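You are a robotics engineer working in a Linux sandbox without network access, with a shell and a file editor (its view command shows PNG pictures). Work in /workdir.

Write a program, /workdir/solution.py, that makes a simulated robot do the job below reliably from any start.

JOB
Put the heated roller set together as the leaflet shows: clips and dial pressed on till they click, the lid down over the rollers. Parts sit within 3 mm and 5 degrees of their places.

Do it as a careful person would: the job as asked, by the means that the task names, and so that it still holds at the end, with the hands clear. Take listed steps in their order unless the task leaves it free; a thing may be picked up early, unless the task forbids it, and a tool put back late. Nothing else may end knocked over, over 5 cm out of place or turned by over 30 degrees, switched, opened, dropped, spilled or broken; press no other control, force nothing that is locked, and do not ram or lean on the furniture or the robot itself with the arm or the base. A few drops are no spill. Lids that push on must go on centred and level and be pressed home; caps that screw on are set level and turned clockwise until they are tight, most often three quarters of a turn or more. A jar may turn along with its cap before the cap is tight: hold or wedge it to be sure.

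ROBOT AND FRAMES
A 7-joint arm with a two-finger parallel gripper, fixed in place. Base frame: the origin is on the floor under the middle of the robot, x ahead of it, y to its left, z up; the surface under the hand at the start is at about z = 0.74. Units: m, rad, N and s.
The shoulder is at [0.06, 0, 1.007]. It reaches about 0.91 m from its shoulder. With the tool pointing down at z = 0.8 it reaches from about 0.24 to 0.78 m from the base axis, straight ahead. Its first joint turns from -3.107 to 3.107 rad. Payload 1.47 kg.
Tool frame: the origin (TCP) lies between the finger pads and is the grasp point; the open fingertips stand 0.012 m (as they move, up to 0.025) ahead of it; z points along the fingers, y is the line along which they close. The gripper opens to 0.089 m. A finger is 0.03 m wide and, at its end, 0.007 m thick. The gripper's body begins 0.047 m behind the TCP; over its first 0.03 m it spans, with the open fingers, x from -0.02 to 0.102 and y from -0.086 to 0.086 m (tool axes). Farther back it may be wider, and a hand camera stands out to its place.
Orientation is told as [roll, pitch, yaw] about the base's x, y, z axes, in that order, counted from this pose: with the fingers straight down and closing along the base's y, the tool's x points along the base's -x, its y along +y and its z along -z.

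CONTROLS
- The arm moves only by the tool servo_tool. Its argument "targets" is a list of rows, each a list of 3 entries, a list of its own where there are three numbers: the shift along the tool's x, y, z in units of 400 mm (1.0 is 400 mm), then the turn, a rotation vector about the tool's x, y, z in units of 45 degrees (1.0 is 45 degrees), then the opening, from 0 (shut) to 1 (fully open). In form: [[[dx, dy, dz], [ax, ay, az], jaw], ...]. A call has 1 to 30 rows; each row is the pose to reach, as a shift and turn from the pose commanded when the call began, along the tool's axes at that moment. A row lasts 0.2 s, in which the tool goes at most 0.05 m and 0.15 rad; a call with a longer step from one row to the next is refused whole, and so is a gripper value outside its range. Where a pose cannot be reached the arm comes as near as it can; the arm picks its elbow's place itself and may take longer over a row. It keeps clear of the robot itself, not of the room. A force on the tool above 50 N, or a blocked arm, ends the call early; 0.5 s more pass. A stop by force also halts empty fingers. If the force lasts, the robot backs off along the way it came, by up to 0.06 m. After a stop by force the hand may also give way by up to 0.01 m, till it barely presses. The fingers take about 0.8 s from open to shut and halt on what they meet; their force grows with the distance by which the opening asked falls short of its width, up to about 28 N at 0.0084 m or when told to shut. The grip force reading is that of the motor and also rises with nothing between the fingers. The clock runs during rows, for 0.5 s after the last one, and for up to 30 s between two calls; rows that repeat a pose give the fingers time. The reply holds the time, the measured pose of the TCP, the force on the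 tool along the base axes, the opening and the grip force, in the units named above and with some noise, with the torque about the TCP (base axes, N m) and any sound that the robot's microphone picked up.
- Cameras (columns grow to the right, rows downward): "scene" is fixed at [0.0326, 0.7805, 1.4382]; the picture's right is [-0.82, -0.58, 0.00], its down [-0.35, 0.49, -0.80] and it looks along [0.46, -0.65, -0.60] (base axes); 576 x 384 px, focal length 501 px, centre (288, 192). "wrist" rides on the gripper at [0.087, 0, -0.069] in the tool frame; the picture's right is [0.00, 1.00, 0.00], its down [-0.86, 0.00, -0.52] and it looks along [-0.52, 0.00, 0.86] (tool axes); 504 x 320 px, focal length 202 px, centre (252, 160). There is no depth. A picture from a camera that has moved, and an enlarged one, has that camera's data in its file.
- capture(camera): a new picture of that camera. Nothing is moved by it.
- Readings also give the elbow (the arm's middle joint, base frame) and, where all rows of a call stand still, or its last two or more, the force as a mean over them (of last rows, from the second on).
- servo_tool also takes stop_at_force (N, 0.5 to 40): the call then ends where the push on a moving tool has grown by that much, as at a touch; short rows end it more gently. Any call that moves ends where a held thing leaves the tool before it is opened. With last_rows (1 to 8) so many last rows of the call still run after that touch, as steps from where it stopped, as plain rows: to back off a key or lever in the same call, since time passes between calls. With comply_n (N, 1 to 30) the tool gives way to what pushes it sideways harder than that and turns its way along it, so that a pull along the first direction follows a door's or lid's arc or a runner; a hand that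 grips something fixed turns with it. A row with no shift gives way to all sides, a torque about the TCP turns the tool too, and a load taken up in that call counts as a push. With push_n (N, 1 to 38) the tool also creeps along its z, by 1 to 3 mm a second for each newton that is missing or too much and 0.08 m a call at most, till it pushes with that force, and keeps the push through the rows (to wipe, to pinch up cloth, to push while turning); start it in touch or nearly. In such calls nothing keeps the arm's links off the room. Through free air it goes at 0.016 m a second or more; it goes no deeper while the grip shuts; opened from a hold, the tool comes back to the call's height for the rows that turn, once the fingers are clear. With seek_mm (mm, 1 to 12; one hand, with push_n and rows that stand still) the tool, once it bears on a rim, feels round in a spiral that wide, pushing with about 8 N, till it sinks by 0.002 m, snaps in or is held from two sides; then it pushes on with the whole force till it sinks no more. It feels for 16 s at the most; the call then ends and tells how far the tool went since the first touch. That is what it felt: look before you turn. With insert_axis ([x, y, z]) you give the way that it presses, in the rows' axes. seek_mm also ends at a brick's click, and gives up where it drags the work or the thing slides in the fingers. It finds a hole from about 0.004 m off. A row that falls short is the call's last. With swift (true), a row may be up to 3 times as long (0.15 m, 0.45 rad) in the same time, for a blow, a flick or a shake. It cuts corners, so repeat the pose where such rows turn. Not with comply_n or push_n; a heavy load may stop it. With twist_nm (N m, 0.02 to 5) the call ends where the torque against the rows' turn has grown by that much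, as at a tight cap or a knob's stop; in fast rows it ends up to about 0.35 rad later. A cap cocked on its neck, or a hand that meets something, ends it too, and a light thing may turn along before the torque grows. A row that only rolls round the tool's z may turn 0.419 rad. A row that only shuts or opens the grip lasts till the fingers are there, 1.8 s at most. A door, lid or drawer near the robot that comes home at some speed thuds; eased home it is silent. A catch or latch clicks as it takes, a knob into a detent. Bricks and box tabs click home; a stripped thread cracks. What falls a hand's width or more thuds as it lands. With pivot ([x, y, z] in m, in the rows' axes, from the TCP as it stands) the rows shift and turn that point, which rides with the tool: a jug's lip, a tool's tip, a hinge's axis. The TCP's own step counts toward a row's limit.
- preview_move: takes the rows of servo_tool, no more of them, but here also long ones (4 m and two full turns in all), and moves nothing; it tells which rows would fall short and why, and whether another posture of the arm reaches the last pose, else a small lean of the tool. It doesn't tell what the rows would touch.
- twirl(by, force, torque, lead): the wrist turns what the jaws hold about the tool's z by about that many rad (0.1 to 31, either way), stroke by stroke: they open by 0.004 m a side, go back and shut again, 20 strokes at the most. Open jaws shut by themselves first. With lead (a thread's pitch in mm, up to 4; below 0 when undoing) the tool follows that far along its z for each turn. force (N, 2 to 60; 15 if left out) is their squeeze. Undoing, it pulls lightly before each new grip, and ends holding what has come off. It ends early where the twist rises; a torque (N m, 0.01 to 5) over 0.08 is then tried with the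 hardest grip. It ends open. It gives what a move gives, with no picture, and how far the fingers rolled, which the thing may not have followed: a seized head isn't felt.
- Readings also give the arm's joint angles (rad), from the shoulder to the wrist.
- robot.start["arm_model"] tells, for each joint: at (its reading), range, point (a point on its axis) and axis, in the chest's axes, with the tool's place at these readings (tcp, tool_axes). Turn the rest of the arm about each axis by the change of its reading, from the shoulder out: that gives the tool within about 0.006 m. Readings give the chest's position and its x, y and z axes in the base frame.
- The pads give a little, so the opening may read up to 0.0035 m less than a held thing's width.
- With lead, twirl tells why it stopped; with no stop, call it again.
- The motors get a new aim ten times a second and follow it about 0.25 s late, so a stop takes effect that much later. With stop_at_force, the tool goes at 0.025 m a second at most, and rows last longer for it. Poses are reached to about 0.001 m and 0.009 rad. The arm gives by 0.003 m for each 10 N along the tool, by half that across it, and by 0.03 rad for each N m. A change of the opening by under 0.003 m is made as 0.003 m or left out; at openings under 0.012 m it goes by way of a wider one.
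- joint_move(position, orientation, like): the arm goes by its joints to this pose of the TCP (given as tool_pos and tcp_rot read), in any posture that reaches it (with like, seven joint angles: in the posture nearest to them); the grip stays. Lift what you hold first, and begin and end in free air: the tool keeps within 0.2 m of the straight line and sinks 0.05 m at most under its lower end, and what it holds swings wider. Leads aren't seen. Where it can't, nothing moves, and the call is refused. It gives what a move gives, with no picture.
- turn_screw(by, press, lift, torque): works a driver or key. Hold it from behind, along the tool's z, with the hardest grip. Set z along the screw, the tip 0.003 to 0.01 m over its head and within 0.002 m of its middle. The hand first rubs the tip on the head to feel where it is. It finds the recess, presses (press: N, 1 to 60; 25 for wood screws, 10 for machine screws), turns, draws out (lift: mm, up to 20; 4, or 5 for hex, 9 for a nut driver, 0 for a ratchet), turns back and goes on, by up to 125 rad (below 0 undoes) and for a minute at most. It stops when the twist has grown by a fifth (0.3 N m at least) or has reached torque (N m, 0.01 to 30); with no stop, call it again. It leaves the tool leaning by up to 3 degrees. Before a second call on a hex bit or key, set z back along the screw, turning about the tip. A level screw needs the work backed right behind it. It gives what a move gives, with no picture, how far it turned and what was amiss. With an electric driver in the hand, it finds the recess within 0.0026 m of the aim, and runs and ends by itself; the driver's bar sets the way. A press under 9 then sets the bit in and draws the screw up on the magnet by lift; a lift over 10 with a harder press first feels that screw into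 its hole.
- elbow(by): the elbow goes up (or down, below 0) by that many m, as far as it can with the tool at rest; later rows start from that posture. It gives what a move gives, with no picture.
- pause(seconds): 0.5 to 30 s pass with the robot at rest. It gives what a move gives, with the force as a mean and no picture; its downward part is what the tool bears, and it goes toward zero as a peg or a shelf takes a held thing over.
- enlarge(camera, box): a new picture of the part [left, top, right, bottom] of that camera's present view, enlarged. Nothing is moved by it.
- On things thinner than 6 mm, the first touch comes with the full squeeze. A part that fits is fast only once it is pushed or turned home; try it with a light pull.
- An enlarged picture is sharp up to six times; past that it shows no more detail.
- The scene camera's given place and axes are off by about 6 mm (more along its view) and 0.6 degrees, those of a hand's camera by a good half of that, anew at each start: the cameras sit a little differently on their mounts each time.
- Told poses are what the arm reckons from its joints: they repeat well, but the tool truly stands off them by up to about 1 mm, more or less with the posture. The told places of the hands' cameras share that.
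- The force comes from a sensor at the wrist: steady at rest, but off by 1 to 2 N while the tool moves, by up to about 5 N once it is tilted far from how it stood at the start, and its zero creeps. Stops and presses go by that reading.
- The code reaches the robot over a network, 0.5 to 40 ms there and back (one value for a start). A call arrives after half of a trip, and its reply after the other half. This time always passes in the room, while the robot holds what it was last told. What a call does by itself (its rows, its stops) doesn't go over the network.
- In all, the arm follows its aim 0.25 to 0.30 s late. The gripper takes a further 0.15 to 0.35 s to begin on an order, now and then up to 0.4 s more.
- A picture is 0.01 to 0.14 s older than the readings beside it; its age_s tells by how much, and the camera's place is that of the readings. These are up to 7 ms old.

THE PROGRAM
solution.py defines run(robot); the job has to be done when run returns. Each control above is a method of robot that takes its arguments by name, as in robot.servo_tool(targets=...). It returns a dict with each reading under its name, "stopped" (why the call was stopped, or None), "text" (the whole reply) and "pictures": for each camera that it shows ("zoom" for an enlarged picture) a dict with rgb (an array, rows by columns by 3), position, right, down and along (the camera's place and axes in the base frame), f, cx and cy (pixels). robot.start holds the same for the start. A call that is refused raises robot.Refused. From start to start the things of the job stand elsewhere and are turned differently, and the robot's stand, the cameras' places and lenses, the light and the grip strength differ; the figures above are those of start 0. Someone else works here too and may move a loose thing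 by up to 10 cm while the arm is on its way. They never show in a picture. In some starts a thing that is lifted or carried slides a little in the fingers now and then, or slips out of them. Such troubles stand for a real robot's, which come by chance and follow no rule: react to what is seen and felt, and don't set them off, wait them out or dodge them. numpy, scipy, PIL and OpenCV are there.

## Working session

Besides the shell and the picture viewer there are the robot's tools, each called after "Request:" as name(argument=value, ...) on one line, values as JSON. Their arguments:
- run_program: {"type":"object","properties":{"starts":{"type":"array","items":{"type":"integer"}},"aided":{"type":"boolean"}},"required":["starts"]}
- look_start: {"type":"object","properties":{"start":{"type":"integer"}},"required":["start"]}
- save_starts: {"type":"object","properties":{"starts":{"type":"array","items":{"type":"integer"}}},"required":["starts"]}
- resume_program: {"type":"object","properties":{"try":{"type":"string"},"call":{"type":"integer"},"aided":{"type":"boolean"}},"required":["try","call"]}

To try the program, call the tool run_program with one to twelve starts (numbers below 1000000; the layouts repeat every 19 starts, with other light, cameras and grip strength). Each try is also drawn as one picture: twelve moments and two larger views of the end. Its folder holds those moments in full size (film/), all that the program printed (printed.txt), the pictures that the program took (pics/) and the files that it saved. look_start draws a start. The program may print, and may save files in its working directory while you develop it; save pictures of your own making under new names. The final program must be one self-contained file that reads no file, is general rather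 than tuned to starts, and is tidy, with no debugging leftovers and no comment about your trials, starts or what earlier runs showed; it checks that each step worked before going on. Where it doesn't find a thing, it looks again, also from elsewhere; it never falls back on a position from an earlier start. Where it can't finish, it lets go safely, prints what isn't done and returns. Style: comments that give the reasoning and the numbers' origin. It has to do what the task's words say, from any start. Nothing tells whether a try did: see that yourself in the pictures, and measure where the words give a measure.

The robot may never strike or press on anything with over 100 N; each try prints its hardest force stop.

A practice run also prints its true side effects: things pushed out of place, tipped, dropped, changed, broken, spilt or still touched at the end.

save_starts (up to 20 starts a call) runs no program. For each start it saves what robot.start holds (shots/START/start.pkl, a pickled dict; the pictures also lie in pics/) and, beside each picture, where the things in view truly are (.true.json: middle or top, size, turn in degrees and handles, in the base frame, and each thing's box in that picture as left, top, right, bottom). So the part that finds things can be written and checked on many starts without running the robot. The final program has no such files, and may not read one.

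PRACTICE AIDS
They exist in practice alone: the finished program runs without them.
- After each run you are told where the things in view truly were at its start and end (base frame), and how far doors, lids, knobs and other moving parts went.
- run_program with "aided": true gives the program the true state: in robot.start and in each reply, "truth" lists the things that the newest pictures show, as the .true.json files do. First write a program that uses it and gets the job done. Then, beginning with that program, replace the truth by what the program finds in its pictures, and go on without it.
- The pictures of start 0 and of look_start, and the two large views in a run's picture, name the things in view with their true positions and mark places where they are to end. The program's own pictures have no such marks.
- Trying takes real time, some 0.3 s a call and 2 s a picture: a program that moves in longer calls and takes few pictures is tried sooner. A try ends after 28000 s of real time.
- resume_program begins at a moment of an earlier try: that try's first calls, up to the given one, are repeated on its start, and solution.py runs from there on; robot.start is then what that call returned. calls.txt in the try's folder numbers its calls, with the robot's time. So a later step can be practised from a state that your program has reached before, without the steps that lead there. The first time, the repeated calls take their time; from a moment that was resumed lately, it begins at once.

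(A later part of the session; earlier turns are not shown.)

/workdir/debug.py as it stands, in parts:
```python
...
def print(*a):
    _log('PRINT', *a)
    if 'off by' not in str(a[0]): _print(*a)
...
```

```bash
cd /workdir; cat src/80_job.py; cat debug.py
```

```text
# ---------------------------------------------------------------- the job

class Job:
    def __init__(self, robot):
        self.arm = Arm(robot)
        self.eye = Eye(self.arm)
        self.scene = Scene(self.arm, self.eye)
        self.planner = Planner(self.scene)
        self.move = None                        # the move under way
        self.moves_left = 100                   # twice what it takes if every clip has to be turned over

    # ---- close looks

    def refit(self, guesses, view, spread, others=(), axes=np.eye(3)):
        """The best fit from some guesses, each tried by its colour's border first and by edges alone."""
        kind = guesses[0].kind
        masks = [colour_masks(view, self.scene.white)[kind.colour]] if kind.colour else None
        if kind is LID:                         # its top has a double edge, which is easily matched one off
            guesses = guesses + [Thing(LID, guesses[0].pose.raised(by)) for by in (-0.005, 0.005)]
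        found = []
        for guess in guesses:
            for reaches in ((0.007, 0.005, 0.003, 0.0015, 0.001, 0.0006), (0.002, 0.0015, 0.001, 0.0006)):
                thing = fit(guess, [view], spread, reaches, others, masks, axes, guesses[0].pose)
                if kind is DIAL:
                    thing = fit(point_dial(thing, [view])[0], [view], spread, (0.001, 0.0006, 0.0006), others, None, axes)
                found.append(thing)
        return max(found, key=lambda thing: thing.quality)

    def look_at(self, part, view=None):
        """Measure a part from close by; it may have been moved since it was last seen."""
        view = view or self.eye.close(np.vstack([cube(corner, 0.012) for corner in part.corners()]))
        others = [thing for thing in self.scene.loose + self.scene.seated()
                  if np.linalg.norm(thing.middle - part.middle) > 0.001]
        seen = self.refit([part], view, (0.004, 0.004, 0.002, 0.03, 0.03, 0.15), others)
        if seen.quality < 0.45:
            raise Trouble(f"the {part.kind.name} is not where it was")
        return seen

    def look_in_hand(self):
        """Measure how the part sits in the fingers. The pads centre it and square it, but let it slide along them,
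        turn about their closing line and roll about its own axis."""
        arm = self.arm
        self.check_grip()
        view = self.eye.close(arm.pose(np.vstack([cube(corner, 0.008) for corner in arm.held.corners()])))
        part, closing = Thing(arm.held.kind, arm.pose @ arm.held.pose), arm.pose.R[:, 1]
        along = part.pose.R[:, 2] if abs(part.pose.R[:, 2] @ closing) < 0.7 else part.pose.R[:, 1]
        across = unit(np.cross(closing, along))
        guesses = [Thing(part.kind, part.pose.raised(-sag)) for sag in (0, 0.006)]
        seen = self.refit(guesses, view, (0.001, 0.003, 0.003, 0.1, 0.15, 0.015),
                          axes=np.c_[closing, np.cross(across, closing), across])
        if seen.quality < 0.4:
            raise Trouble(f"the {part.kind.name} does not sit in the fingers as it should")
        arm.held = Thing(part.kind, arm.pose.inv() @ seen.pose)

    def look_at_warmer(self, seat):
        """Measure the warmer round a seat. The same camera has just measured the part from the same place, so
        the errors of arm and camera drop out between the two."""
        arm, scene = self.arm, self.scene
        half = (0.13, 0.08, 0) if seat.kind is LID else (0.07, 0.07, 0)
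        view = self.eye.close(scene.warmer(cube((*seat.pose.p[:2], 0.07), half)))
        seen = fit(Thing(scene.assembly(), scene.warmer), [view], (0.003, 0.003, 0.001, 1e-4, 1e-4, 0.02),
                   (0.004, 0.002, 0.0015, 0.001), [Thing(arm.held.kind, arm.pose @ arm.held.pose)])
        if seen.quality < 0.45:
            raise Trouble("the warmer is not where it was")
        scene.warmer = seen.pose

    # ---- taking and setting down

    def check_grip(self):
        if self.arm.opening < self.move.grasp.width - 0.006:
            self.arm.drop()

    def grasp(self):
        """Go over the move's part, look at it, and close the fingers on it."""
        arm, move = self.arm, self.move
        arm.travel(arm.hover(move.part.pose @ move.grasp.tool), jaw=FULL_OPENING)
        part = self.look_at(move.part)
        self.move = move._replace(part=part)
        tool = part.pose @ move.grasp.tool
        over_it = part.corners()[:, 2].max() + 0.008 - hand_at(tool, move.opening)[:, 2].min()
        arm.lower(tool.raised(over_it + 0.012 * self.scene.on_warmer(part)), jaw=move.opening)
        if not arm.feel(tool, 6) and arm.pose.p[2] > tool.p[2] + 0.004:
            raise Trouble(f"the fingers met something on the way to the {part.kind.name}")
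        held = Thing(part.kind, arm.pose.inv() @ part.pose)
        arm.grip(0)
        if abs(arm.opening - move.grasp.width) > 0.005:
            arm.grip(max(arm.opening + 0.008, move.opening))
            raise Trouble(f"the fingers did not close on the {part.kind.name} alone")
        arm.held = Thing(part.kind, held.pose.shifted((0, -held.middle[1] * (part.kind is not LID), 0)))

    def take(self):
        arm, part = self.arm, self.move.part
        self.grasp()
        self.scene.loose.remove(part)
        if self.scene.on_warmer(part):          # gently, so that a roller stays on its post
            arm.move(arm.kin.drawn_in(arm.aim.raised(0.06)), 0.005)
        arm.rise()
        self.check_grip()

    def carry(self):
        """Over the goal; there, see how the part sits, and whether that still leaves room for the hand."""
        arm, goal = self.arm, self.move.goal
        arm.travel(arm.hover(goal.pose @ arm.held.pose.inv()))
        self.look_in_hand()
        self.planner.margin, self.planner.brush = 0, ROOM[-1][1]
        if not self.planner.opening(goal.pose @ arm.held.pose.inv(), self.move.grasp.width, Thing(arm.held.kind, goal.pose).middle):
            raise Trouble(f"the {arm.held.kind.name} has shifted in the fingers")

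    def let_go(self, opening, pose=None):
        """Open and rise. What was held counts as loose, at that pose, till it is known to be seated."""
        if pose:
            self.scene.add(Thing(self.arm.held.kind, pose))
        self.arm.held = None
        self.arm.grip(opening)
        self.arm.rise()

    def set_down(self, goal, opening):
        """Onto the table or a board, by touch."""
        arm = self.arm
        tool = goal.pose @ arm.held.pose.inv()
        arm.lower(tool.raised(0.016))
        self.check_grip()
        arm.feel(tool.raised(-0.008), 3)
        self.let_go(opening, goal.pose)

    def park(self):
        """Free the hand of the part that it holds."""
        arm = self.arm
        found = self.planner.parking(arm.held.kind, self.move.grasp._replace(tool=arm.held.pose.inv()), self.move.part)
        if not found:
            raise Trouble(f"there is no place to put the {arm.held.kind.name} down")
        arm.travel(arm.hover(found[0].pose @ arm.held.pose.inv()))
        self.set_down(*found)

    # ---- seating

    def slide_on(self, seat, twin):
        """Bring the part down onto its seat, and return the tool's pose there. A part that stops over 4 mm short
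        has caught on a rim."""
        arm = self.arm
        for _ in range(3):
            self.look_at_warmer(seat)
            tool = self.scene.warmer @ seat.pose @ twin @ arm.held.pose.inv()
            arm.lower(tool.raised(seat.mouth - seat.pose.p[2] + 0.006))
            self.check_grip()
            arm.feel(tool.raised(-0.004), 8)
            if arm.pose.p[2] > tool.p[2] + 0.004:
                arm.seek()
                tool = Pose((*arm.pose.p[:2], tool.p[2]), tool.R)
            self.check_grip()
            if arm.pose.p[2] < tool.p[2] + 0.004:
                return tool
            arm.rise()
            self.look_in_hand()
        raise Trouble(f"the {seat.kind.name} does not go on")

    def plan_in_place(self, part, seat):
        """A move that takes a part where it sits and leaves it square on its seat."""
        for self.planner.margin, self.planner.brush in ROOM:
            self.move = self.planner.move(part, [Goal(self.scene.warmer @ seat.pose, seat, 0)])
            if self.move:
                return
        raise Trouble(f"there is no room to work on the {seat.kind.name}")

    def press_with_fingertips(self, seat):
        """A part slides in the fingers at 15 to 20 N, which may be too little for the click: push on its top.
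        On a clip's thin wall the tips only stay if they squeeze the roller, and slide down it."""
        arm, kind = self.arm, seat.kind
        part = Thing(kind, self.scene.warmer @ seat.pose)
        self.plan_in_place(part, seat)
        R = (part.pose @ self.move.grasp.tool).R
        width = 0 if kind is DIAL else 2 * kind.radius - 0.0058
        corner = -np.sign(R[2, 0]) * (PAD_HALF - 0.003) * (abs(R[2, 0]) > 0.1)      # leaning pads touch with that
        home = Pose(part.pose((0, 0, kind.height)) - R @ (corner, 0, fingertip(width)), R)
        arm.travel(arm.hover(home), jaw=width and width + 0.008)
        arm.lower(home.raised(0.022))
        arm.feel(home.raised(0.004), 6)
        if width:
            arm.grip(width - 0.003)
        arm.push(home.raised(-0.002), 28)
        self.let_go(width and width + 0.008)

    def seat(self):
        """A clip clicks at 13 to 16 N and the dial at 18 to 20 N. What does not is taken off again, and a clip
        is then tried with its other end down."""
        arm, scene, seat, kind = self.arm, self.scene, self.move.goal.seat, self.move.part.kind
        twin = (scene.warmer @ seat.pose).inv() @ self.move.goal.pose
        arm.clicked = False
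        tool = self.slide_on(seat, twin)
        force = arm.push(tool, 22) if seat.clicks else 0
        pose = scene.warmer @ seat.pose
        self.let_go(self.move.release, pose @ twin)
        if seat.clicks and not arm.clicked and (kind is DIAL or force < 20):
            self.press_with_fingertips(seat)
        part = scene.loose.pop()
        if not seat.clicks:
            seen = self.look_at(part)
            if np.linalg.norm(seen.middle - part.middle) > 0.0025:
                return scene.add(seen)
        elif not arm.clicked:
            return scene.add(part if kind is DIAL else Thing(seat.kind.tried, pose @ kind.over))
        scene.filled.append(seat)

    def square(self, seat):
        """Turn the dial or a clip if it is off by over half of what is allowed; a clip's roller turns with it on
        the post. True if it was square as it stood."""
        arm, scene = self.arm, self.scene
        view, part = scene.look_down_on(seat), Thing(seat.kind, scene.warmer @ seat.pose)
        if seat.kind is DIAL:
            angle = wrap(self.look_at(part, view).pose.yaw - part.pose.yaw)
        else:
            angle = find_gap(view, scene.white, part)
        if angle is None:
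            scene.filled.remove(seat)
            raise Trouble(f"a {seat.kind.name} is not on its roller")
        if abs(angle) < rad(2.5):
            return True
        self.plan_in_place(Thing(seat.kind, part.pose @ Pose(R=yawed(angle))), seat)
        self.grasp()
        axis, arm.held = Pose((arm.pose @ arm.held.pose).p), None
        arm.move(axis @ Pose(R=yawed(-angle)) @ axis.inv() @ arm.aim, rest=1)
        self.let_go(self.move.release)
        return False

    def square_all(self):
        """Till one whole round finds nothing to turn: turning one part might brush the next."""
        for _ in range(4):
            if all([self.square(seat) for seat in self.scene.filled[:] if seat.clicks]):
                return
        raise Trouble("the dial and the clips do not stay square")

    # ---- the whole

    def work(self):
        """Go on from the present state; any Trouble leads back here, to a fresh look at the table."""
        arm, scene = self.arm, self.scene
        arm.rise()
        if arm.held:
            self.park()
        scene.survey()
        for step in STEPS:
            if step[0].kind is LID:
                self.square_all()
            while seats := [seat for seat in step if seat not in scene.filled]:
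                parts = [part for part in scene.loose if any(seat.takes(part.kind) for seat in seats)]
                self.moves_left -= 1
                self.move = self.planner.next_move([part for part in parts if scene.on_warmer(part)] or parts, seats)
                if self.move is None or self.moves_left < 0:
                    raise Trouble(f"no {seats[0].kind.name} can be brought to its place")
                self.take()
                self.carry()
                if self.move.goal.seat:
                    self.seat()
                else:
                    self.set_down(self.move.goal, self.move.release)

    def leave(self):
        """Empty the hand and take it well away from the things."""
        self.arm.rise()
        if self.arm.held:
            self.park()
        self.arm.travel(Pose((0.40, 0, self.arm.table + 0.33), tool_axes(0, 0)))


def run(robot):
    job, setbacks = Job(robot), 0
    while setbacks < 6:                         # in a row, with no part seated between them
        seated = len(job.scene.filled)
        try:
            job.work()
            break
        except (Trouble, robot.Refused) as trouble:
            print(f"Looking again: {trouble}.")
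            job.planner.failed.append(job.arm.target)
            setbacks = 1 if len(job.scene.filled) > seated else setbacks + 1
    try:
        job.leave()
    except (Trouble, robot.Refused) as trouble:
        print(f"The hand is not clear: {trouble}.")
    left = collections.Counter(seat.kind.name for step in STEPS for seat in step if seat not in job.scene.filled)
    print("Not done; not in place: " + ", ".join(f"{n} x {name}" for name, n in left.items()) if left else "Done.")


# ======================================================== DEBUG HARNESS (never in the final file)
import time as _time, traceback as _tb, pickle as _pk
np.set_printoptions(precision=4, suppress=True, linewidth=200)
_LOG = open('log.txt', 'w'); _N = [0]; _TRUTH = []; _CALLS = [0]; _LAST = [None]
def _log(*a):
    _LOG.write(f'[{_CALLS[0]}] ' + ' '.join(str(x) for x in a) + '\n'); _LOG.flush()
_print = print
def print(*a):
    _log('PRINT', *a)
    if 'off by' not in str(a[0]): _print(*a)
_SEEN = []
def _draw(view, things, tag):
    im = np.clip(view.rgb, 0, 255).astype(np.uint8).copy()
    im[~view.open] = im[~view.open] // 2 + np.array([0, 0, 40], np.uint8)
    for t in things:
        for u in visible_outline(t, view)[1]: cv2.circle(im, tuple(np.round(u).astype(int).tolist()), 0, (0, 255, 0), -1)
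    cv2.putText(im, f'{_CALLS[0]} {tag}', (3, 14), 0, 0.5, (255, 255, 0), 1)
    cv2.imwrite(f'v{_CALLS[0]:04d}.jpg', im[..., ::-1], [1, 92])
def _dump(v): return dict(rgb=np.clip(v.rgb + 0.5, 0, 255).astype(np.uint8), p=v.told.p, R=v.told.R, f=v.f, c=v.centre, o=v.opening)
def _ang(T): return 'L%.0f tw%.0f' % (np.degrees(np.arccos(min(1, -T.R[2, 2]))), np.degrees(wrap(T.yaw - np.arctan2(T.p[1], T.p[0] - .06))))
def _diff(a, b): return f'{np.round((a.middle - b.middle) * 1000, 1)}mm {np.round(np.degrees(turn_of(a.pose.R @ b.pose.R.T)), 1)}deg'
_refit = Job.refit
def _refit2(self, guesses, view, spread, others=(), axes=np.eye(3)):
    r = _refit(self, guesses, view, spread, others, axes); where = 'hand' if self.arm.held else 'look'
    _log(f'  {where} {r.kind.name} q{r.quality:.2f}', _diff(r, guesses[0]), r.middle); _draw(view, [r], f'{where} q{r.quality:.2f}')
    _pk.dump(dict(view=_dump(view), mount=(self.eye.mount.p, self.eye.mount.R), white=self.scene.white, kind=r.kind.name, guess=(guesses[0].pose.p, guesses[0].pose.R), where=where,
                  others=[(o.kind.name, o.pose.p, o.pose.R) for o in others], truth=list(_TRUTH)), open(f'r{_CALLS[0]:04d}.pkl', 'wb'))
    return r
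Job.refit = _refit2
_fit = fit
def fit(thing, views, *a, **k):
    r = _fit(thing, views, *a, **k)
    if isinstance(thing.kind, Warmer):
        _log(f'  warmer q{r.quality:.2f}', _diff(r, thing), r.pose.p, '%.1f' % np.degrees(r.pose.yaw))
        if len(views) == 1: _draw(views[0], [r], f'warmer q{r.quality:.2f}')
    return r
def _recent(n=40):
    out = []
    for c, T in _SEEN[::-1]:
        if c > _CALLS[0] - n: out += [t for t in T if not any(o['name'] == t['name'] and np.linalg.norm(np.subtract(o['centre'], t['centre'])) < 0.003 for o in out)]
    return out
def _verdict(T):
    W = [t for t in T if t['name'] == 'roller warmer'][0]; R = yawed(rad(W['yaw'])); W0 = Pose(np.array([*W['centre'][:2], 0.74]) + R @ (0, 0.0225, 0), R); bad = []
    for seat in sum(STEPS, []):
        name = {'dial': 'heat dial', 'lid': 'warmer lid'}.get(seat.kind.name, seat.kind.name.replace('clip', 'roller clip'))
        off = {'large clip': 0.0039, 'small clip': 0.003}.get(seat.kind.name, 0)
        want = (W0 @ seat.pose)((0, off, seat.kind.height / 2)); c = [t for t in T if t['name'] == name]
        t = min(c, key=lambda t: np.linalg.norm(t['centre'] - want), default=None)
        if t is None: bad.append(name + '?'); continue
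        d = np.linalg.norm(t['centre'] - want); a = 0 if name.endswith('roller') else np.degrees(wrap(rad(t['yaw'] - W['yaw']) * (1 + (seat.kind is LID))) / (1 + (seat.kind is LID)))
        if d > 0.0022 or abs(a) > 3.1 or t['tilt'] > 2: bad.append(f'{name} {np.round((t["centre"] - want) * 1000)} {a:.0f}deg tilt{t["tilt"]}')
    return bad
_leave = Job.leave
def _leave2(self):
    _leave(self)
    if _SEEN:
        try:
            R = tool_axes(0, rad(25)); self.arm.travel(self.arm.kin.drawn_in(Pose(self.scene.warmer.p + (-0.03, 0, 0.4) - R @ CAMERA.p, R)), jaw=FULL_OPENING)
            self.arm.robot.capture(camera='wrist'); self.arm.robot.capture(camera='scene'); _log('VERDICT', _verdict(_recent(2)) or 'OK')
        except Exception as e: _log('VERDICT failed', repr(e))
Job.leave = _leave2
_stock = Scene.take_stock
def _stock2(self, views):
    _stock(self, views); _log('STOCK missing', dict(self.missing()), 'loose', len(self.loose), 'table %.4f' % self.arm.table, 'mount', self.eye.mount.p, 'minq %.2f' % min([t.quality for t in self.loose], default=1))
    _pk.dump(dict(survey=[_dump(v) for v in views], mount=(self.eye.mount.p, self.eye.mount.R), warmer=(self.warmer.p, self.warmer.R), table=self.arm.table, truth=_recent(),
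                  filled=[[s in self.filled for s in st] for st in STEPS], loose=[(o.kind.name, o.pose.p, o.pose.R) for o in self.loose]), open(f's{_CALLS[0]:04d}.pkl', 'wb'))
Scene.take_stock = _stock2
_next = Planner.next_move
def _T(t): return (t.kind.name + '!' * (isinstance(t.kind, Clip) and len(t.kind.twins) == 1), t.pose.p, t.pose.R)
def _next2(self, parts, seats):
    sc = self.scene
    _pk.dump(dict(mount=(sc.eye.mount.p, sc.eye.mount.R), table=sc.arm.table, white=sc.white, far=sc.far, warmer=(sc.warmer.p, sc.warmer.R), ground=sc.ground.__dict__,
                  filled=[[s in sc.filled for s in st] for st in STEPS], loose=[_T(t) for t in sc.loose], start=sc.arm.robot.start, aim=(sc.arm.aim.p, sc.arm.aim.R), jaw=sc.arm.jaw), open(f'm{_CALLS[0]:04d}.pkl', 'wb'))
    t = _time.process_time(); m = _next(self, parts, seats)
    if m: _log(f'MOVE {_T(m.part)[0]} {m.part.middle} st{m.part.stance} cost {m.cost:.1f} m{self.margin} {_ang(m.part.pose @ m.grasp.tool)} w{m.grasp.width:.3f} -> {"seat" if m.goal.seat else "table"} {m.goal.pose.p} up{m.goal.pose.R[2, 2]:.0f} {_ang(m.goal.pose @ m.grasp.tool)} {_time.process_time() - t:.0f}s')
    return m
Planner.next_move = _next2
_feel = Arm.feel
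def _feel2(self, goal, force, **o):
    r = _feel(self, goal, force, **o)
    _log(f'  feel {force} free={r} off {np.round((self.pose.p - goal.p) * 1000, 1)} F {np.round(self.force, 1)} o{self.opening:.4f} click={self.clicked}'); return r
Arm.feel = _feel2
_KINDS = {k.name: k for k in (DIAL, LID, LARGE_ROLLER, SMALL_ROLLER, LARGE_CLIP, SMALL_CLIP)}
_KINDS.update({k.name + '!': k.tried for k in (LARGE_CLIP, SMALL_CLIP)})
def _restore(sc, d):
    sc.eye.mount = Pose(*d['mount']); sc.arm.table = d['table']; sc.white = d['white']; sc.far = d['far']; sc.warmer = Pose(*d['warmer']); sc.calibrated = True
    sc.ground = Ground.__new__(Ground); sc.ground.__dict__.update(d['ground'])
    sc.filled = [s for st, fl in zip(STEPS, d['filled']) for s, f in zip(st, fl) if f]; sc.loose = [Thing(_KINDS[n], Pose(p, R)) for n, p, R in d['loose']]
_push = Arm.push
def _push2(self, touch, force):
    _follow = self.follow; out = []
    def f(*a, **k):
        r = _follow(*a, **k); out.append(f'{"" if r else "STOP "}{(self.pose.p - touch.p)[2] * 1000:.1f}/{(self.force - self.tare)[2]:.0f}'); return r
    self.follow = f
    try: r = _push(self, touch, force)
    finally: del self.follow
    _log(f'  push {force}', ' '.join(out), f'g{_LAST[0]["grip_force"]} click={self.clicked}'); return r
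Arm.push = _push2
_seek = Arm.seek
def _seek2(self):
    p = self.pose.p; _follow = self.follow; out = []
    def f(*a, **k):
        r = _follow(*a, **k); out.append(f'{np.round((self.pose.p - p) * 1000, 1)} F{np.round(self.force, 0)}' + (' TEXT ' + _LAST[0]['text'].replace('\n', ' ')[:0] + str(_LAST[0]['stopped'])[18:70] if k else '')); return r
    self.follow = f
    try: _seek(self)
    finally: del self.follow
    _log('  SEEK', ' | '.join(out), np.round((self.pose.p - p) * 1000, 1))
Arm.seek = _seek2
_gap = find_gap
def find_gap(view, white, clip):
    a = _gap(view, white, clip)
    tr = [t for t in _TRUTH if 'clip' in t['name'] and np.hypot(*(np.array(t['centre']) - clip.pose.p)[:2]) < 0.012]
    _log(f'  gap {clip.kind.name} {clip.pose.p[:2]}', a is not None and round(np.degrees(a), 1), 'yaw %.1f' % np.degrees(clip.pose.yaw + (a or 0)), [(t['yaw'], t['tilt']) for t in tr])
    _draw(view, [clip], f'gap {a}')
    _pk.dump(dict(view=_dump(view), mount=(view.told.inv() @ view.camera).__dict__, white=white, kind=clip.kind.name, guess=(clip.pose.p, clip.pose.R), truth=list(_TRUTH)), open(f'g{_CALLS[0]:04d}.pkl', 'wb'))
    return a
_run = run
def run(robot):
    _start = robot.start
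    if _start['t'] > 0:
        import os
        d = _pk.load(open(open('/workdir/resume.txt').read().strip(), 'rb')); _start = dict(d['start']); _start.update({k: v for k, v in robot.start.items() if k not in ('pictures', 'arm_model', 'chest position', 'chest axes')})
        _survey = Scene.survey
        def once(self):
            Scene.survey = _survey; _restore(self, d); self.arm.aim = Pose(*d['aim']); self.arm.jaw = d['jaw']
        Scene.survey = once
    class Spy:
        start = _start; Refused = robot.Refused
        def __getattr__(s, n):
            def f(**k):
                _CALLS[0] += 1
                try: r = getattr(robot, n)(**k); _LAST[0] = r
                except robot.Refused as e: _log('  REFUSED', n, str(e)[:150]); raise
                if r.get('truth'): _TRUTH[:] = r['truth']; _SEEN.append((_CALLS[0], r['truth']))
                if r.get('heard') and r['heard'] != 'snap': _log('  HEARD', r['heard'])
                if r.get('stopped') and 'stop_at_force' not in k and 'seek_mm' not in k: _log('  STOPPED', r['stopped'], r.get('ft_force'))
                return r
            return f
    t = _time.time()
    try: _run(Spy())
    except BaseException: _log(_tb.format_exc()); _print(_tb.format_exc()[-600:])
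    _log('real %.0f cpu %.0f' % (_time.time() - t, _time.process_time()))
```

```bash
cd /workdir; rm -rf src_v2; cp -r src src_v2; cat show.sh summ.py dev.py sets.py; ls runs/021_start50 | head -30; head -c 1500 runs/021_start50/calls.txt
```

```text
#!/bin/bash
awk -v a=$2 -v b=$3 '{n=substr($1,2)+0; if(n>=a&&n<=b)print}' /workdir/runs/$1/log.txt | cut -c1-${4:-165}
import sys,glob,re
for d in sorted(glob.glob(f'runs/{sys.argv[1]}_start*'),key=lambda d:int(d.split('start')[1])):
    L=open(d+'/log.txt').read().split('\n')
    print('==',d,'moves',sum(' MOVE ' in l for l in L),'presses',sum('push 28' in l for l in L),'seeks',sum('SEEK ' in l for l in L),'refused',sum('REFUSED' in l for l in L),L[-2][:40])
    for i,l in enumerate(L):
        if re.search(r'Looking|VERDICT|HEARD|Traceback|Error|Not done|not clear',l) or ('STOPPED' in l and 'push' not in L[i-1]+L[i+1]+L[i-2]) or ("STOCK" in l and '{}' not in l): print('  ',l[:150])
import glob,pickle,time,sys
import numpy as np
np.set_printoptions(precision=4,suppress=True,linewidth=170)
exec(''.join(open(f).read() for f in sorted(glob.glob('/workdir/src/*.py'))))
def load(d,mount=None): return View(d['rgb'],Pose(d['p'],d['R']),d['f'],d['c'],mount or Pose(),d['o'])
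def data(s):
    return pickle.load(open(sorted(glob.glob(f'/workdir/runs/*_start{s}/data.pkl'))[-1],'rb'))
def sheet(ims,cols,out='pics/a.png',scale=1):
    h=max(i.shape[0] for i in ims); w=max(i.shape[1] for i in ims); rows=-(-len(ims)//cols)
    W=np.zeros((h*rows,w*cols,3),np.uint8)
    for j,im in enumerate(ims):
        if im.ndim==2: im=np.dstack([im]*3)
        W[(j//cols)*h:(j//cols)*h+im.shape[0],(j%cols)*w:(j%cols)*w+im.shape[1]]=im
    if scale!=1: W=cv2.resize(W,None,fx=scale,fy=scale,interpolation=cv2.INTER_AREA)
    cv2.imwrite(out,W[...,::-1])
KINDS={k.name:k for k in (DIAL,LID,LARGE_ROLLER,SMALL_ROLLER,LARGE_CLIP,SMALL_CLIP)}; KINDS.update({k.name+'!':k.tried for k in (LARGE_CLIP,SMALL_CLIP)})
def ang(T): return 'L%.0f tw%.0f'%(np.degrees(np.arccos(min(1,-T.R[2,2]))),np.degrees(wrap(T.yaw-np.arctan2(T.p[1],T.p[0]-.06))))
def state(f):
    d=pickle.load(open(f,'rb'))
    class R: start=d['start']
    job=Job(R); sc=job.scene
    sc.eye.mount=Pose(*d['mount']); sc.arm.table=d['table']; sc.white=d['white']; sc.far=d['far']; sc.warmer=Pose(*d['warmer']); sc.calibrated=True
    sc.ground=Ground.__new__(Ground); sc.ground.__dict__.update(d['ground'])
    sc.filled=[s for st,fl in zip(STEPS,d['filled']) for s,f in zip(st,fl) if f]; sc.loose=[Thing(KINDS[n],Pose(p,r)) for n,p,r in d['loose']]
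    return job
from dev import *
cal=pickle.load(open('cal.pkl','rb'))
def survey(s):
    """views, warmer pose, table"""
    if isinstance(s,int):
        d=data(s); c=cal[s]; return [load(v,Pose(c[0],c[1])) for v in d['survey']],Pose(c[2],c[3]),c[2][2]
    d=pickle.load(open(f'runs/{s}.pkl','rb')); m=Pose(*d['mount']); return [load(v,m) for v in d['survey']],Pose(*d['warmer']),d['table']
ALL=list(range(29,39))+['015_start39/s0126','015_start40/s0062','015_start42/s0060','015_start41/s0185']
calls.txt
film
film.png
log.txt
m0059.pkl
m0083.pkl
m0104.pkl
m0153.pkl
m0175.pkl
m0197.pkl
m0219.pkl
m0241.pkl
m0264.pkl
m0281.pkl
m0303.pkl
m0326.pkl
m0353.pkl
m0372.pkl
m0420.pkl
m0446.pkl
m0464.pkl
m0486.pkl
m0510.pkl
m0528.pkl
m0558.pkl
m0576.pkl
m0593.pkl
m0614.pkl
m0638.pkl
m0655.pkl
1 1.8 s servo_tool
2 7.0 s joint_move
3 8.0 s pause
4 8.0 s enlarge
5 8.0 s enlarge
6 8.1 s enlarge
7 8.1 s enlarge
8 9.6 s joint_move
9 10.7 s pause
10 10.7 s enlarge
11 10.7 s enlarge
12 10.7 s enlarge
13 10.8 s enlarge
14 13.1 s joint_move
15 14.1 s pause
16 14.2 s enlarge
17 14.2 s enlarge
18 14.2 s enlarge
19 14.2 s enlarge
20 15.8 s joint_move
21 16.9 s pause
22 17.9 s pause
23 17.9 s enlarge
24 17.9 s enlarge
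25 18.0 s enlarge
26 18.0 s enlarge
27 20.3 s joint_move
28 21.3 s pause
29 21.3 s enlarge
30 21.4 s enlarge
31 21.4 s enlarge
32 21.4 s enlarge
33 23.5 s joint_move
34 24.5 s pause
35 24.5 s enlarge
36 24.6 s enlarge
37 24.6 s enlarge
38 24.6 s enlarge
39 29.3 s joint_move
40 30.3 s pause
41 30.3 s enlarge
42 32.4 s joint_move
43 33.4 s pause
44 33.4 s enlarge
45 35.5 s joint_move
46 36.5 s pause
47 36.5 s enlarge
48 38.4 s joint_move
49 39.4 s pause
50 39.4 s enlarge
51 43.3 s joint_move
52 44.3 s pause
53 44.3 s enlarge
54 46.3 s joint_move
55 47.3 s pause
56 47.4 s enlarge
57 48.8 s joint_move
58 49.8 s pause
59 49.8 s enlarge
60 67.9 s servo_tool
61 70.3 s joint_move
62 71.3 s pause
63 72.4 s pause
64 72.4 s enlarge
65 75.2 s servo_tool
66 76.2 s pause
67 78.2 s servo_tool
68 79.5 s servo_tool
69 81.0 s servo_tool
70 83.0 s joint_move
71 84.0 s pause
72 84.0 s enlarge
73 85.2 s pause
74 85.2 s enlarge
75 87.0 s servo_tool
76 88.0 s pause
77 89.9 s servo_tool
78 91.0 s servo_tool
79 92.0 s servo_tool
80 92.9 s servo_tool
81 93.6 s servo_tool
82 95.0 s servo_to
```

```bash
cd /workdir; grep -h "STOPPED\|PRINT\|HEARD" runs/021_start{43,47,48,49,51,53}/log.txt | cut -c1-170 | head -80
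```

```text
[72] PRINT Looking again: the dial has shifted in the fingers.
[380] PRINT Looking again: the small clip has shifted in the fingers.
[448]   STOPPED stopped in row 8: the force on the tool passed its limit at 50 N (the readings are from after the stop); the commanded pose is now the measured one [-1.0,
[460]   HEARD thud
[460]   STOPPED stopped in row 5: the held thing left the tool; the commanded pose is now the measured one [-0.2, -1.1, -0.6]
[460] PRINT Looking again: the small clip slipped out of the fingers.
[507] PRINT Looking again: the fingers met something on the way to the small clip.
[557]   HEARD thud
[557]   STOPPED stopped in row 24: the held thing left the tool; the commanded pose is now the measured one [0.0, -0.6, -0.4]
[557] PRINT Looking again: the large clip slipped out of the fingers.
[608] PRINT Looking again: the large clip has shifted in the fingers.
[903] PRINT Looking again: the large clip has shifted in the fingers.
[960]   STOPPED stopped in row 5: the held thing left the tool; the commanded pose is now the measured one [-0.4, -0.8, -0.9]
[960] PRINT Looking again: the large clip slipped out of the fingers.
[1040] PRINT Looking again: no large clip can be brought to its place.
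[1078] PRINT Looking again: no large clip can be brought to its place.
[1114] PRINT Looking again: no large clip can be brought to its place.
[1150] PRINT Looking again: no large clip can be brought to its place.
[1186] PRINT Looking again: no large clip can be brought to its place.
[1474] PRINT Done.
[245] PRINT Looking again: the fingers did not close on the large clip alone.
[459]   STOPPED stopped in row 11: the force on the tool passed its limit at 54 N (the readings are from after the stop); the commanded pose is now the measured one [-2.1
[541] PRINT Looking again: the small clip has shifted in the fingers.
[622] PRINT Looking again: the small clip has shifted in the fingers.
[848] PRINT Done.
[413]   STOPPED stopped in row 5: the held thing left the tool; the commanded pose is now the measured one [-0.1, 0.3, -0.7]
[413] PRINT Looking again: the small clip slipped out of the fingers.
[609]   HEARD thud
[609]   STOPPED stopped in row 14: the held thing left the tool; the commanded pose is now the measured one [0.0, 0.2, -0.2]
[609] PRINT Looking again: the small clip slipped out of the fingers.
[713]   STOPPED stopped in row 6: the force on the tool passed its limit at 50 N (the readings are from after the stop); the commanded pose is now the measured one [-1.4,
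[746]   HEARD thud
[746]   STOPPED stopped in row 21: the held thing left the tool; the commanded pose is now the measured one [-0.5, 0.3, -0.3]
[746] PRINT Looking again: the large clip slipped out of the fingers.
[920] PRINT Done.
[436] PRINT Looking again: the small clip has shifted in the fingers.
[646]   STOPPED stopped in row 4: the held thing left the tool; the commanded pose is now the measured one [-0.8, -0.3, -0.3]
[646] PRINT Looking again: the small clip slipped out of the fingers.
[734] PRINT Looking again: the small clip has shifted in the fingers.
[895]   STOPPED stopped in row 19: the force on the tool passed its limit at 54 N (the readings are from after the stop); the commanded pose is now the measured one [-4.8
[976]   HEARD thud
[976]   STOPPED the held thing left the tool; the commanded pose is now the measured one [5.0, -8.4, 0.7]
[976] PRINT Looking again: the small clip slipped out of the fingers.
[1227]   HEARD thud
[1227]   STOPPED the held thing left the tool; the commanded pose is now the measured one [7.5, -7.7, 2.4]
[1227] PRINT Looking again: the large clip slipped out of the fingers.
[1318] PRINT Looking again: the large clip has shifted in the fingers.
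[1318] PRINT Looking again: there is no place to put the large clip down.
[1318] PRINT Looking again: there is no place to put the large clip down.
[1318] PRINT Looking again: there is no place to put the large clip down.
[1318] PRINT Looking again: there is no place to put the large clip down.
[1318] PRINT The hand is not clear: there is no place to put the large clip down.
[1318] PRINT Not done; not in place: 1 x large clip, 1 x small clip, 1 x lid
[272] PRINT Looking again: the small clip has shifted in the fingers.
[499]   STOPPED stopped in row 13: the force on the tool passed its limit at 52 N (the readings are from after the stop); the commanded pose is now the measured one [-8.2
[502] PRINT Looking again: no large clip can be brought to its place.
[734]   HEARD thud
[734]   STOPPED stopped in row 18: the held thing left the tool; the commanded pose is now the measured one [-0.3, -0.1, -0.2]
[734] PRINT Looking again: the large clip slipped out of the fingers.
[827]   STOPPED stopped in row 5: the held thing left the tool; the commanded pose is now the measured one [0.5, 0.7, -0.9]
[827] PRINT Looking again: the large clip slipped out of the fingers.
[1144] PRINT Done.
[258]   STOPPED stopped in row 20: the force on the tool passed its limit at 56 N (the readings are from after the stop); the commanded pose is now the measured one [-3.1
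[368]   HEARD thud
[368]   STOPPED stopped in row 3: the held thing left the tool; the commanded pose is now the measured one [-0.6, 0.3, -0.3]
[368] PRINT Looking again: the small clip slipped out of the fingers.
[665]   STOPPED stopped in row 5: the held thing left the tool; the commanded pose is now the measured one [-0.3, 0.4, 0.1]
[665] PRINT Looking again: the small clip slipped out of the fingers.
[785] PRINT Looking again: the small clip is not where it was.
[842] PRINT Looking again: the small clip has shifted in the fingers.
[1036] PRINT Done.
```

```bash
cd /workdir; ./show.sh 021_start43 440 462 200; echo; ./show.sh 021_start47 450 462 200; echo; ./show.sh 021_start48 705 716 200; echo; ./show.sh 021_start49 886 898 200; echo; ./show.sh 021_start51 488 503 200; echo; ./show.sh 021_start53 250 262 200
```

```text
[441]   hand small clip q0.91 [ 0.6  0.2 -1. ]mm [-0.4  0.1 -0.3]deg [0.5822 0.0897 0.8876]
[443]   warmer q0.66 [-0.3  0.6  0.8]mm [-0.  -0.   0.4]deg [0.6704 0.1176 0.7409] -3.7
[446]   feel 8 free=False off [ 0.4  0.7 57. ] F [-0.5 -0.9 -0.3] o0.0315 click=False
[447]   SEEK [ -1.2  -2.7 -51.4] F[-4. 10.  7.] TEXT  [ -1.2  -2.7 -51.4]
[448]   STOPPED stopped in row 8: the force on the tool passed its limit at 50 N (the readings are from after the stop); the commanded pose is now the measured one [-1.0, -0.6, 0.6]
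[449]   push 22 STOP -8.9/1 -8.9/2 g27.4 click=True
[451] MOVE small clip [ 0.6527 -0.1091  0.7582] st0 cost 1.6 m0.004 L60 tw76 w0.032 -> seat [0.6393 0.0855 0.8349] up-1 L30 tw77 4s
[455]   look small clip q0.85 [ 0.1 -0.7  0.3]mm [ 0.5 -0.4 -0.2]deg [ 0.6528 -0.1097  0.7585]
[458]   feel 6 free=True off [-0.1  0.3 -0.1] F [-0.3 -0.6 -0.2] o0.0460 click=True
[460]   HEARD thud
[460]   STOPPED stopped in row 5: the held thing left the tool; the commanded pose is now the measured one [-0.2, -1.1, -0.6]
[460] PRINT Looking again: the small clip slipped out of the fingers.

[452]   hand small clip q0.94 [1.5 3.6 0.2]mm [-2.5  1.3 -0.1]deg [ 0.5928 -0.0847  0.9264]
[454]   warmer q0.81 [0.7 0.2 0.1]mm [-0.   0.   0.1]deg [ 0.6266 -0.0586  0.7402] -10.5
[457]   feel 8 free=False off [ 0.1  0.3 48.8] F [ 0.3 -0.8  1.5] o0.0317 click=False
[458]   SEEK [ -2.    0.4 -43.5] F[-2. -8. 10.] TEXT  [ -2.    0.4 -43.5]
[459]   STOPPED stopped in row 11: the force on the tool passed its limit at 54 N (the readings are from after the stop); the commanded pose is now the measured one [-2.1, -1.0, 5.2]
[460]   push 22 STOP -3.5/4 -3.1/4 g25.0 click=True
[462] MOVE large clip [ 0.5559 -0.4561  0.7626] st0 cost 1.9 m0.004 L35 tw88 w0.042 -> seat [ 0.6328 -0.0251  0.7902] up1 L55 tw-100 5s

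[706]   hand small clip q0.64 [ 0.  -0.2 -0. ]mm [-0.6 -3.1 -2.8]deg [ 0.6539 -0.0956  0.8892]
[708]   warmer q0.67 [-0.3 -0.5 -0.1]mm [ 0.  -0.  -0.2]deg [ 0.6801 -0.0063  0.7394] -85.4
[711]   feel 8 free=False off [-0.5 -0.1 14.4] F [-1.   0.3 -0.3] o0.0315 click=False
[712]   SEEK [-2.   2.  -8.1] F[-7. -1. 10.] TEXT  [-2.   2.  -8.1]
[713]   STOPPED stopped in row 6: the force on the tool passed its limit at 50 N (the readings are from after the stop); the commanded pose is now the measured one [-1.4, 0.5, 0.7]
[714]   push 22 STOP -3.6/1 -3.0/2 g25.3 click=True
[716] MOVE large clip! [ 0.4792 -0.1013  0.7634] st-1 cost 3.7 m0.004 L49 tw59 w0.042 -> table [ 0.3844 -0.3156  0.7617] up0 L40 tw-90 15s

[887]   hand large clip q0.90 [-0.4 -0.6 -0.8]mm [0.2 0.  0. ]deg [0.672  0.0113 0.8869]
[889]   warmer q0.61 [0.7 0.2 0.6]mm [ 0.   0.  -0.4]deg [0.6453 0.0925 0.7411] -95.2
[893]   feel 8 free=False off [ 1.6 -0.3 48.3] F [-0.4 -0.1  0.1] o0.0415 click=False
[894]   SEEK [ -2.   -0.1 -45.9] F[-6. -0. 10.] TEXT  [ -2.   -0.1 -45.9]
[895]   STOPPED stopped in row 19: the force on the tool passed its limit at 54 N (the readings are from after the stop); the commanded pose is now the measured one [-4.8, -0.6, 5.9]
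[896]   push 22 STOP -23.4/6 -22.5/5 g26.5 click=False

[492]   hand small clip q0.89 [-2.2  0.2  0.3]mm [ 0.3  2.8 -0.1]deg [0.6469 0.0873 0.8899]
[494]   warmer q0.78 [-1.  -0.2  0.2]mm [ 0.  -0.  -0.3]deg [0.6796 0.0561 0.7401] -94.2
[497]   feel 8 free=False off [ 0.2 -0.6 58.1] F [-2.2 -0.4 -1.1] o0.0315 click=False
[498]   SEEK [ -0.5  -0.8 -51.5] F[-3.  3.  5.] TEXT  [ -0.5  -0.8 -51.5]
[499]   STOPPED stopped in row 13: the force on the tool passed its limit at 52 N (the readings are from after the stop); the commanded pose is now the measured one [-8.2, -0.9, 4.4]
[500]   push 22 STOP -4.1/6 -3.0/4 g28.3 click=True
[502] PRINT Looking again: no large clip can be brought to its place.

[251]   hand large clip q0.86 [-0.6 -0.  -0.8]mm [-0.3 -0.2 -0.4]deg [0.6811 0.0795 0.8874]
[253]   warmer q0.83 [-0.2 -0.1  0.2]mm [-0.  -0.  -0.4]deg [0.6145 0.0263 0.7392] 14.8
[256]   feel 8 free=False off [ 0.7 -0.6 57.6] F [ 0.1 -0.4 -0.1] o0.0416 click=False
[257]   SEEK [ -2.    2.  -51.2] F[-2. -6.  8.] TEXT  [ -2.    2.  -51.2]
[258]   STOPPED stopped in row 20: the force on the tool passed its limit at 56 N (the readings are from after the stop); the commanded pose is now the measured one [-3.1, -1.1, 3.4]
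[259]   push 22 STOP -23.4/4 -23.5/5 g26.2 click=True
[261] MOVE large clip [ 0.6683 -0.3621  0.7609] st0 cost 1.1 m0.004 L35 tw-11 w0.042 -> seat [0.5304 0.0393 0.8332] up-1 L55 tw98 2s
```

```bash
cd /workdir; for r in 43 47 49 51 52 53; do grep -B1 "has shifted" runs/021_start$r/log.txt | grep hand | cut -c1-110 | sed "s/^/$r /"; done; echo; grep -h "  hand" runs/021_start*/log.txt | python3 -c "
import sys,re,numpy as np
A=[]
for l in sys.stdin:
    m=re.search(r'q([\d.]+) \[(.*?)\]mm \[(.*?)\]deg',l); A.append((float(m[1]),np.linalg.norm([float(x) for x in m[2].split()]),np.linalg.norm([float(x) for x in m[3].split()])))
A=np.array(A); print(len(A)); print(np.percentile(A,[1,5,50,80,90,95,99],axis=0).round(2))"
```

```text
43 [72]   hand dial q0.82 [ 0.6 -0.   3.5]mm [10.3  4.2  1.8]deg [0.7489 0.0171 0.8792]
43 [380]   hand small clip q0.70 [ 0.7 -2.3 -0.3]mm [-2.4  0.7 28.9]deg [0.6984 0.0804 0.8882]
43 [608]   hand large clip q0.80 [ 1.2  1.5 -1.2]mm [-5.2  1.6 22. ]deg [0.6717 0.1517 0.8853]
43 [903]   hand large clip q0.49 [0.7 0.2 0.7]mm [ 13.8 -12.3  -0.8]deg [0.4056 0.2956 0.89  ]
47 [541]   hand small clip q0.79 [ 0.3  0.3 -0.1]mm [ 0.   0.5 -0.8]deg [ 0.308  -0.4036  0.8875]
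47 [622]   hand small clip q0.89 [ 0.4  0.4 -0.5]mm [ 0.2  0.5 -0.8]deg [ 0.396  -0.3024  0.8875]
49 [436]   hand small clip q0.94 [-0.2 -4.  -0.9]mm [2.9 0.4 1.7]deg [0.3075 0.3928 0.8864]
49 [734]   hand small clip q0.96 [ 1.3 -1.  -1. ]mm [-0.2  1.1 -1.4]deg [0.6094 0.0654 0.887 ]
49 [1318]   hand large clip q0.85 [-3.6  2.8 -0.4]mm [ 5.1  4.  21.6]deg [ 0.3185 -0.3812  0.8891]
51 [272]   hand small clip q0.93 [-3.5  2.9 -0.6]mm [-3.4 -3.4 -0.2]deg [ 0.3841 -0.3124  0.888 ]
52 [363]   hand small clip q0.91 [ 3.6  0.8 -0.3]mm [ -0.3   1.4 -26. ]deg [ 0.6063 -0.1916  0.9264]
53 [842]   hand small clip q0.83 [-0.3  0.  -1.6]mm [-0.1 -0.4 25.1]deg [0.7054 0.0165 0.8845]

374
[[ 0.5   0.24  0.1 ]
 [ 0.78  0.37  0.14]
 [ 0.94  1.07  0.78]
 [ 0.97  1.71  1.97]
 [ 0.99  2.29  3.69]
 [ 0.99  3.29  7.16]
 [ 1.    4.89 24.76]]
```

```bash
cd /workdir; ./show.sh 021_start50 895 960 190; ./show.sh 021_start52 335 365 190
```

```text
[895]   feel 6 free=True off [ 0.   0.3 -0.4] F [-1.7 -0.3  1.2] o0.0552 click=True
[901]   hand large clip q0.94 [-0.1 -0.1 -1.3]mm [ 0.4  0.3 -1. ]deg [0.6438 0.0561 0.888 ]
[903]   warmer q0.73 [ 0.2 -0.4  0.5]mm [ 0.  -0.  -0.1]deg [0.678  0.0572 0.7405] 94.4
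[906]   feel 8 free=False off [ 1.6 -0.2  4.6] F [ 0.7  1.  -0.5] o0.0416 click=False
[911]   push 22 0.7/11 0.6/17 0.6/20 0.5/23 0.8/1 g27.0 click=False
[913] MOVE large clip! [0.6441 0.0546 0.8125] st-1 cost 4.6 m0.004 L0 tw14 w0.042 -> table [0.488  0.112  0.7856] up-1 L0 tw-90 28s
[917]   look large clip q0.92 [-1.2  0.4  0.7]mm [0.2 0.4 0.4]deg [0.6429 0.055  0.8132]
[920]   feel 6 free=True off [ 0.1 -0.3 -0.3] F [-0.5  0.4 -0.1] o0.0556 click=False
[924]   HEARD thud
[926]   hand large clip q0.95 [-0.1 -0.7  0. ]mm [0.5 0.2 1. ]deg [0.4887 0.1107 0.8896]
[927]   STOPPED stopped in row 8: the force on the tool passed its limit at 50 N (the readings are from after the stop); the commanded pose is now the measured one [-0.5, 0.4, 0.2]
[927] PRINT Looking again: stopped on the way down (stopped in row 8: the force on the tool passed its limit at 50 N (the readings are from after the stop); the commanded pose is now the mea
[932]   feel 3 free=False off [ 1.2 -0.4  7.5] F [-0.4  0.5 -0.3] o0.0424 click=False
[349]   warmer q0.74 [ 1.4 -0.5 -0.4]mm [-0.   0.  -1.6]deg [ 0.6174 -0.1005  0.7401] -77.6
[349] STOCK missing {} loose 8 table 0.7406 mount [ 0.0013  0.0023 -0.0004] minq 0.61
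[349] MOVE small clip [ 0.5197 -0.1278  0.7941] st0 cost 1.8 m0.004 L30 tw20 w0.032 -> seat [ 0.603  -0.1928  0.7901] up1 L60 tw-148 1s
[353]   look small clip q0.56 [ 0.7 -0.2  3.2]mm [1.6 0.9 0.1]deg [ 0.5204 -0.128   0.7972]
[356]   feel 6 free=True off [ 0.2 -0.   0.1] F [ 0.1 -1.  -0.1] o0.0456 click=False
[363]   hand small clip q0.91 [ 3.6  0.8 -0.3]mm [ -0.3   1.4 -26. ]deg [ 0.6063 -0.1916  0.9264]
[363] PRINT Looking again: the small clip has shifted in the fingers.
[363] PRINT Looking again: there is no place to put the small clip down.
[363] PRINT Looking again: there is no place to put the small clip down.
[363] PRINT Looking again: there is no place to put the small clip down.
[363] PRINT Looking again: there is no place to put the small clip down.
[363] PRINT The hand is not clear: there is no place to put the small clip down.
[363] PRINT Not done; not in place: 3 x large clip, 4 x small clip, 1 x lid
[363] real 646 cpu 54
```

```bash
cd /workdir; ./show.sh 021_start47 520 542 170;  ./show.sh 021_start47 600 623 170; ./show.sh 021_start49 418 437 170; ./show.sh 021_start49 715 735 170; ./show.sh 021_start51 255 273 170; ./show.sh 021_start43 58 73 170
```

```text
[521]   feel 8 free=False off [ 0.4 -0.   4.9] F [-0.4  0.1  1.7] o0.0416 click=False
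[524]   push 22 0.5/11 -0.8/15 -0.7/2 g25.2 click=True
[526] MOVE small clip [ 0.3324 -0.3     0.7506] st0 cost 2.2 m0.004 L36 tw30 w0.032 -> table [ 0.308  -0.404   0.7408] up1 L55 tw-33 2s
[530]   look small clip q0.96 [1.7 0.7 1.2]mm [-0.7 -1.   0.4]deg [ 0.3341 -0.2993  0.7519]
[533]   feel 6 free=True off [ 0.1  0.4 -0.5] F [ 0.5 -0.6  1. ] o0.0455 click=True
[541]   hand small clip q0.79 [ 0.3  0.3 -0.1]mm [ 0.   0.5 -0.8]deg [ 0.308  -0.4036  0.8875]
[541] PRINT Looking again: the small clip has shifted in the fingers.
[601]   warmer q0.64 [0.9 0.5 0.4]mm [-0.  0.  0.]deg [ 0.6256 -0.0587  0.7405] -10.6
[604]   feel 8 free=False off [0.2 0.1 5.9] F [ 0.4 -0.7  1.7] o0.0317 click=False
[607]   push 22 1.5/12 0.6/16 0.8/1 g24.4 click=True
[609] MOVE small clip [ 0.6199 -0.2495  0.7587] st0 cost 2.5 m0.004 L30 tw-58 w0.032 -> table [ 0.396  -0.304   0.7848] up-1 L60 tw-50 2s
[614]   look small clip q0.97 [ 1.  -0.5  0.9]mm [-0.3  0.1  0.1]deg [ 0.6209 -0.25    0.7596]
[617]   feel 6 free=True off [-0.3  0.5  0.3] F [-0.4 -0.9  0.7] o0.0460 click=True
[622]   hand small clip q0.89 [ 0.4  0.4 -0.5]mm [ 0.2  0.5 -0.8]deg [ 0.396  -0.3024  0.8875]
[622] PRINT Looking again: the small clip has shifted in the fingers.
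[418]   hand small clip q0.99 [ 0.1 -0.9  0.3]mm [ 0.2 -0.8  0. ]deg [0.444  0.1792 0.8753]
[421]   feel 3 free=False off [0.8 0.4 8.7] F [-0.1  0.  -0.2] o0.0317 click=False
[423] MOVE small clip [0.444  0.18   0.7502] st0 cost 1.9 m0.004 L50 tw66 w0.032 -> table [0.308  0.396  0.7842] up-1 L40 tw31 3s
[427]   look small clip q0.75 [-0.2 -0.7 -0.1]mm [-0.2  0.   0.3]deg [0.4438 0.1793 0.7501]
[430]   feel 6 free=True off [0.4 0.4 0.2] F [ 0.   0.  -0.4] o0.0461 click=False
[436]   hand small clip q0.94 [-0.2 -4.  -0.9]mm [2.9 0.4 1.7]deg [0.3075 0.3928 0.8864]
[436] PRINT Looking again: the small clip has shifted in the fingers.
[720]   warmer q0.76 [ 0.5  0.5 -1. ]mm [-0.  -0.   0.9]deg [0.6445 0.0925 0.7392] -95.1
[720] STOCK missing {} loose 6 table 0.7402 mount [ 0.0009 -0.0003  0.0036] minq 0.76
[720] MOVE small clip [0.4345 0.0018 0.755 ] st0 cost 1.1 m0.004 L35 tw-83 w0.032 -> seat [0.6081 0.0666 0.8332] up-1 L55 tw-13 0s
[725]   look small clip q0.97 [ 0.6 -1.5  2.5]mm [-1.8  0.1  0. ]deg [0.435  0.0003 0.7575]
[728]   feel 6 free=True off [-0.3 -0.3 -0.1] F [-0.2 -0.2 -0.1] o0.0461 click=False
[734]   hand small clip q0.96 [ 1.3 -1.  -1. ]mm [-0.2  1.1 -1.4]deg [0.6094 0.0654 0.887 ]
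[734] PRINT Looking again: the small clip has shifted in the fingers.
[255]   feel 8 free=False off [ 0.9 -0.   5.7] F [0.1 0.2 0.5] o0.0315 click=False
[258]   push 22 1.3/12 0.3/16 0.5/1 g28.1 click=True
[260] MOVE small clip [ 0.6054 -0.2186  0.7585] st0 cost 1.7 m0.004 L50 tw-16 w0.032 -> table [ 0.388  -0.316   0.7846] up-1 L40 tw-1 4s
[264]   look small clip q0.75 [-0.2 -0.3 -0.4]mm [ 0.   0.  -0.1]deg [ 0.6052 -0.2189  0.7581]
[267]   feel 6 free=True off [ 0.2  0.4 -0.4] F [-2.1 -0.9 -1.3] o0.0455 click=True
[272]   hand small clip q0.93 [-3.5  2.9 -0.6]mm [-3.4 -3.4 -0.2]deg [ 0.3841 -0.3124  0.888 ]
[272] PRINT Looking again: the small clip has shifted in the fingers.
[59] STOCK missing {} loose 16 table 0.7409 mount [-0.0009  0.0011 -0.0052] minq 0.70
[59] MOVE dial [ 0.6467 -0.1946  0.7569] st1 cost 0.2 m0.004 L10 tw12 w0.026 -> seat [0.7482 0.0169 0.7799] up1 L10 tw-66 0s
[63]   look dial q0.91 [ 0.1 -0.3  0.1]mm [ 0.7 -0.6  0. ]deg [ 0.6468 -0.195   0.757 ]
[66]   feel 6 free=True off [ 0.2  0.  -0.2] F [-0.2 -0.7  0. ] o0.0400 click=False
[72]   hand dial q0.82 [ 0.6 -0.   3.5]mm [10.3  4.2  1.8]deg [0.7489 0.0171 0.8792]
[72] PRINT Looking again: the dial has shifted in the fingers.
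```

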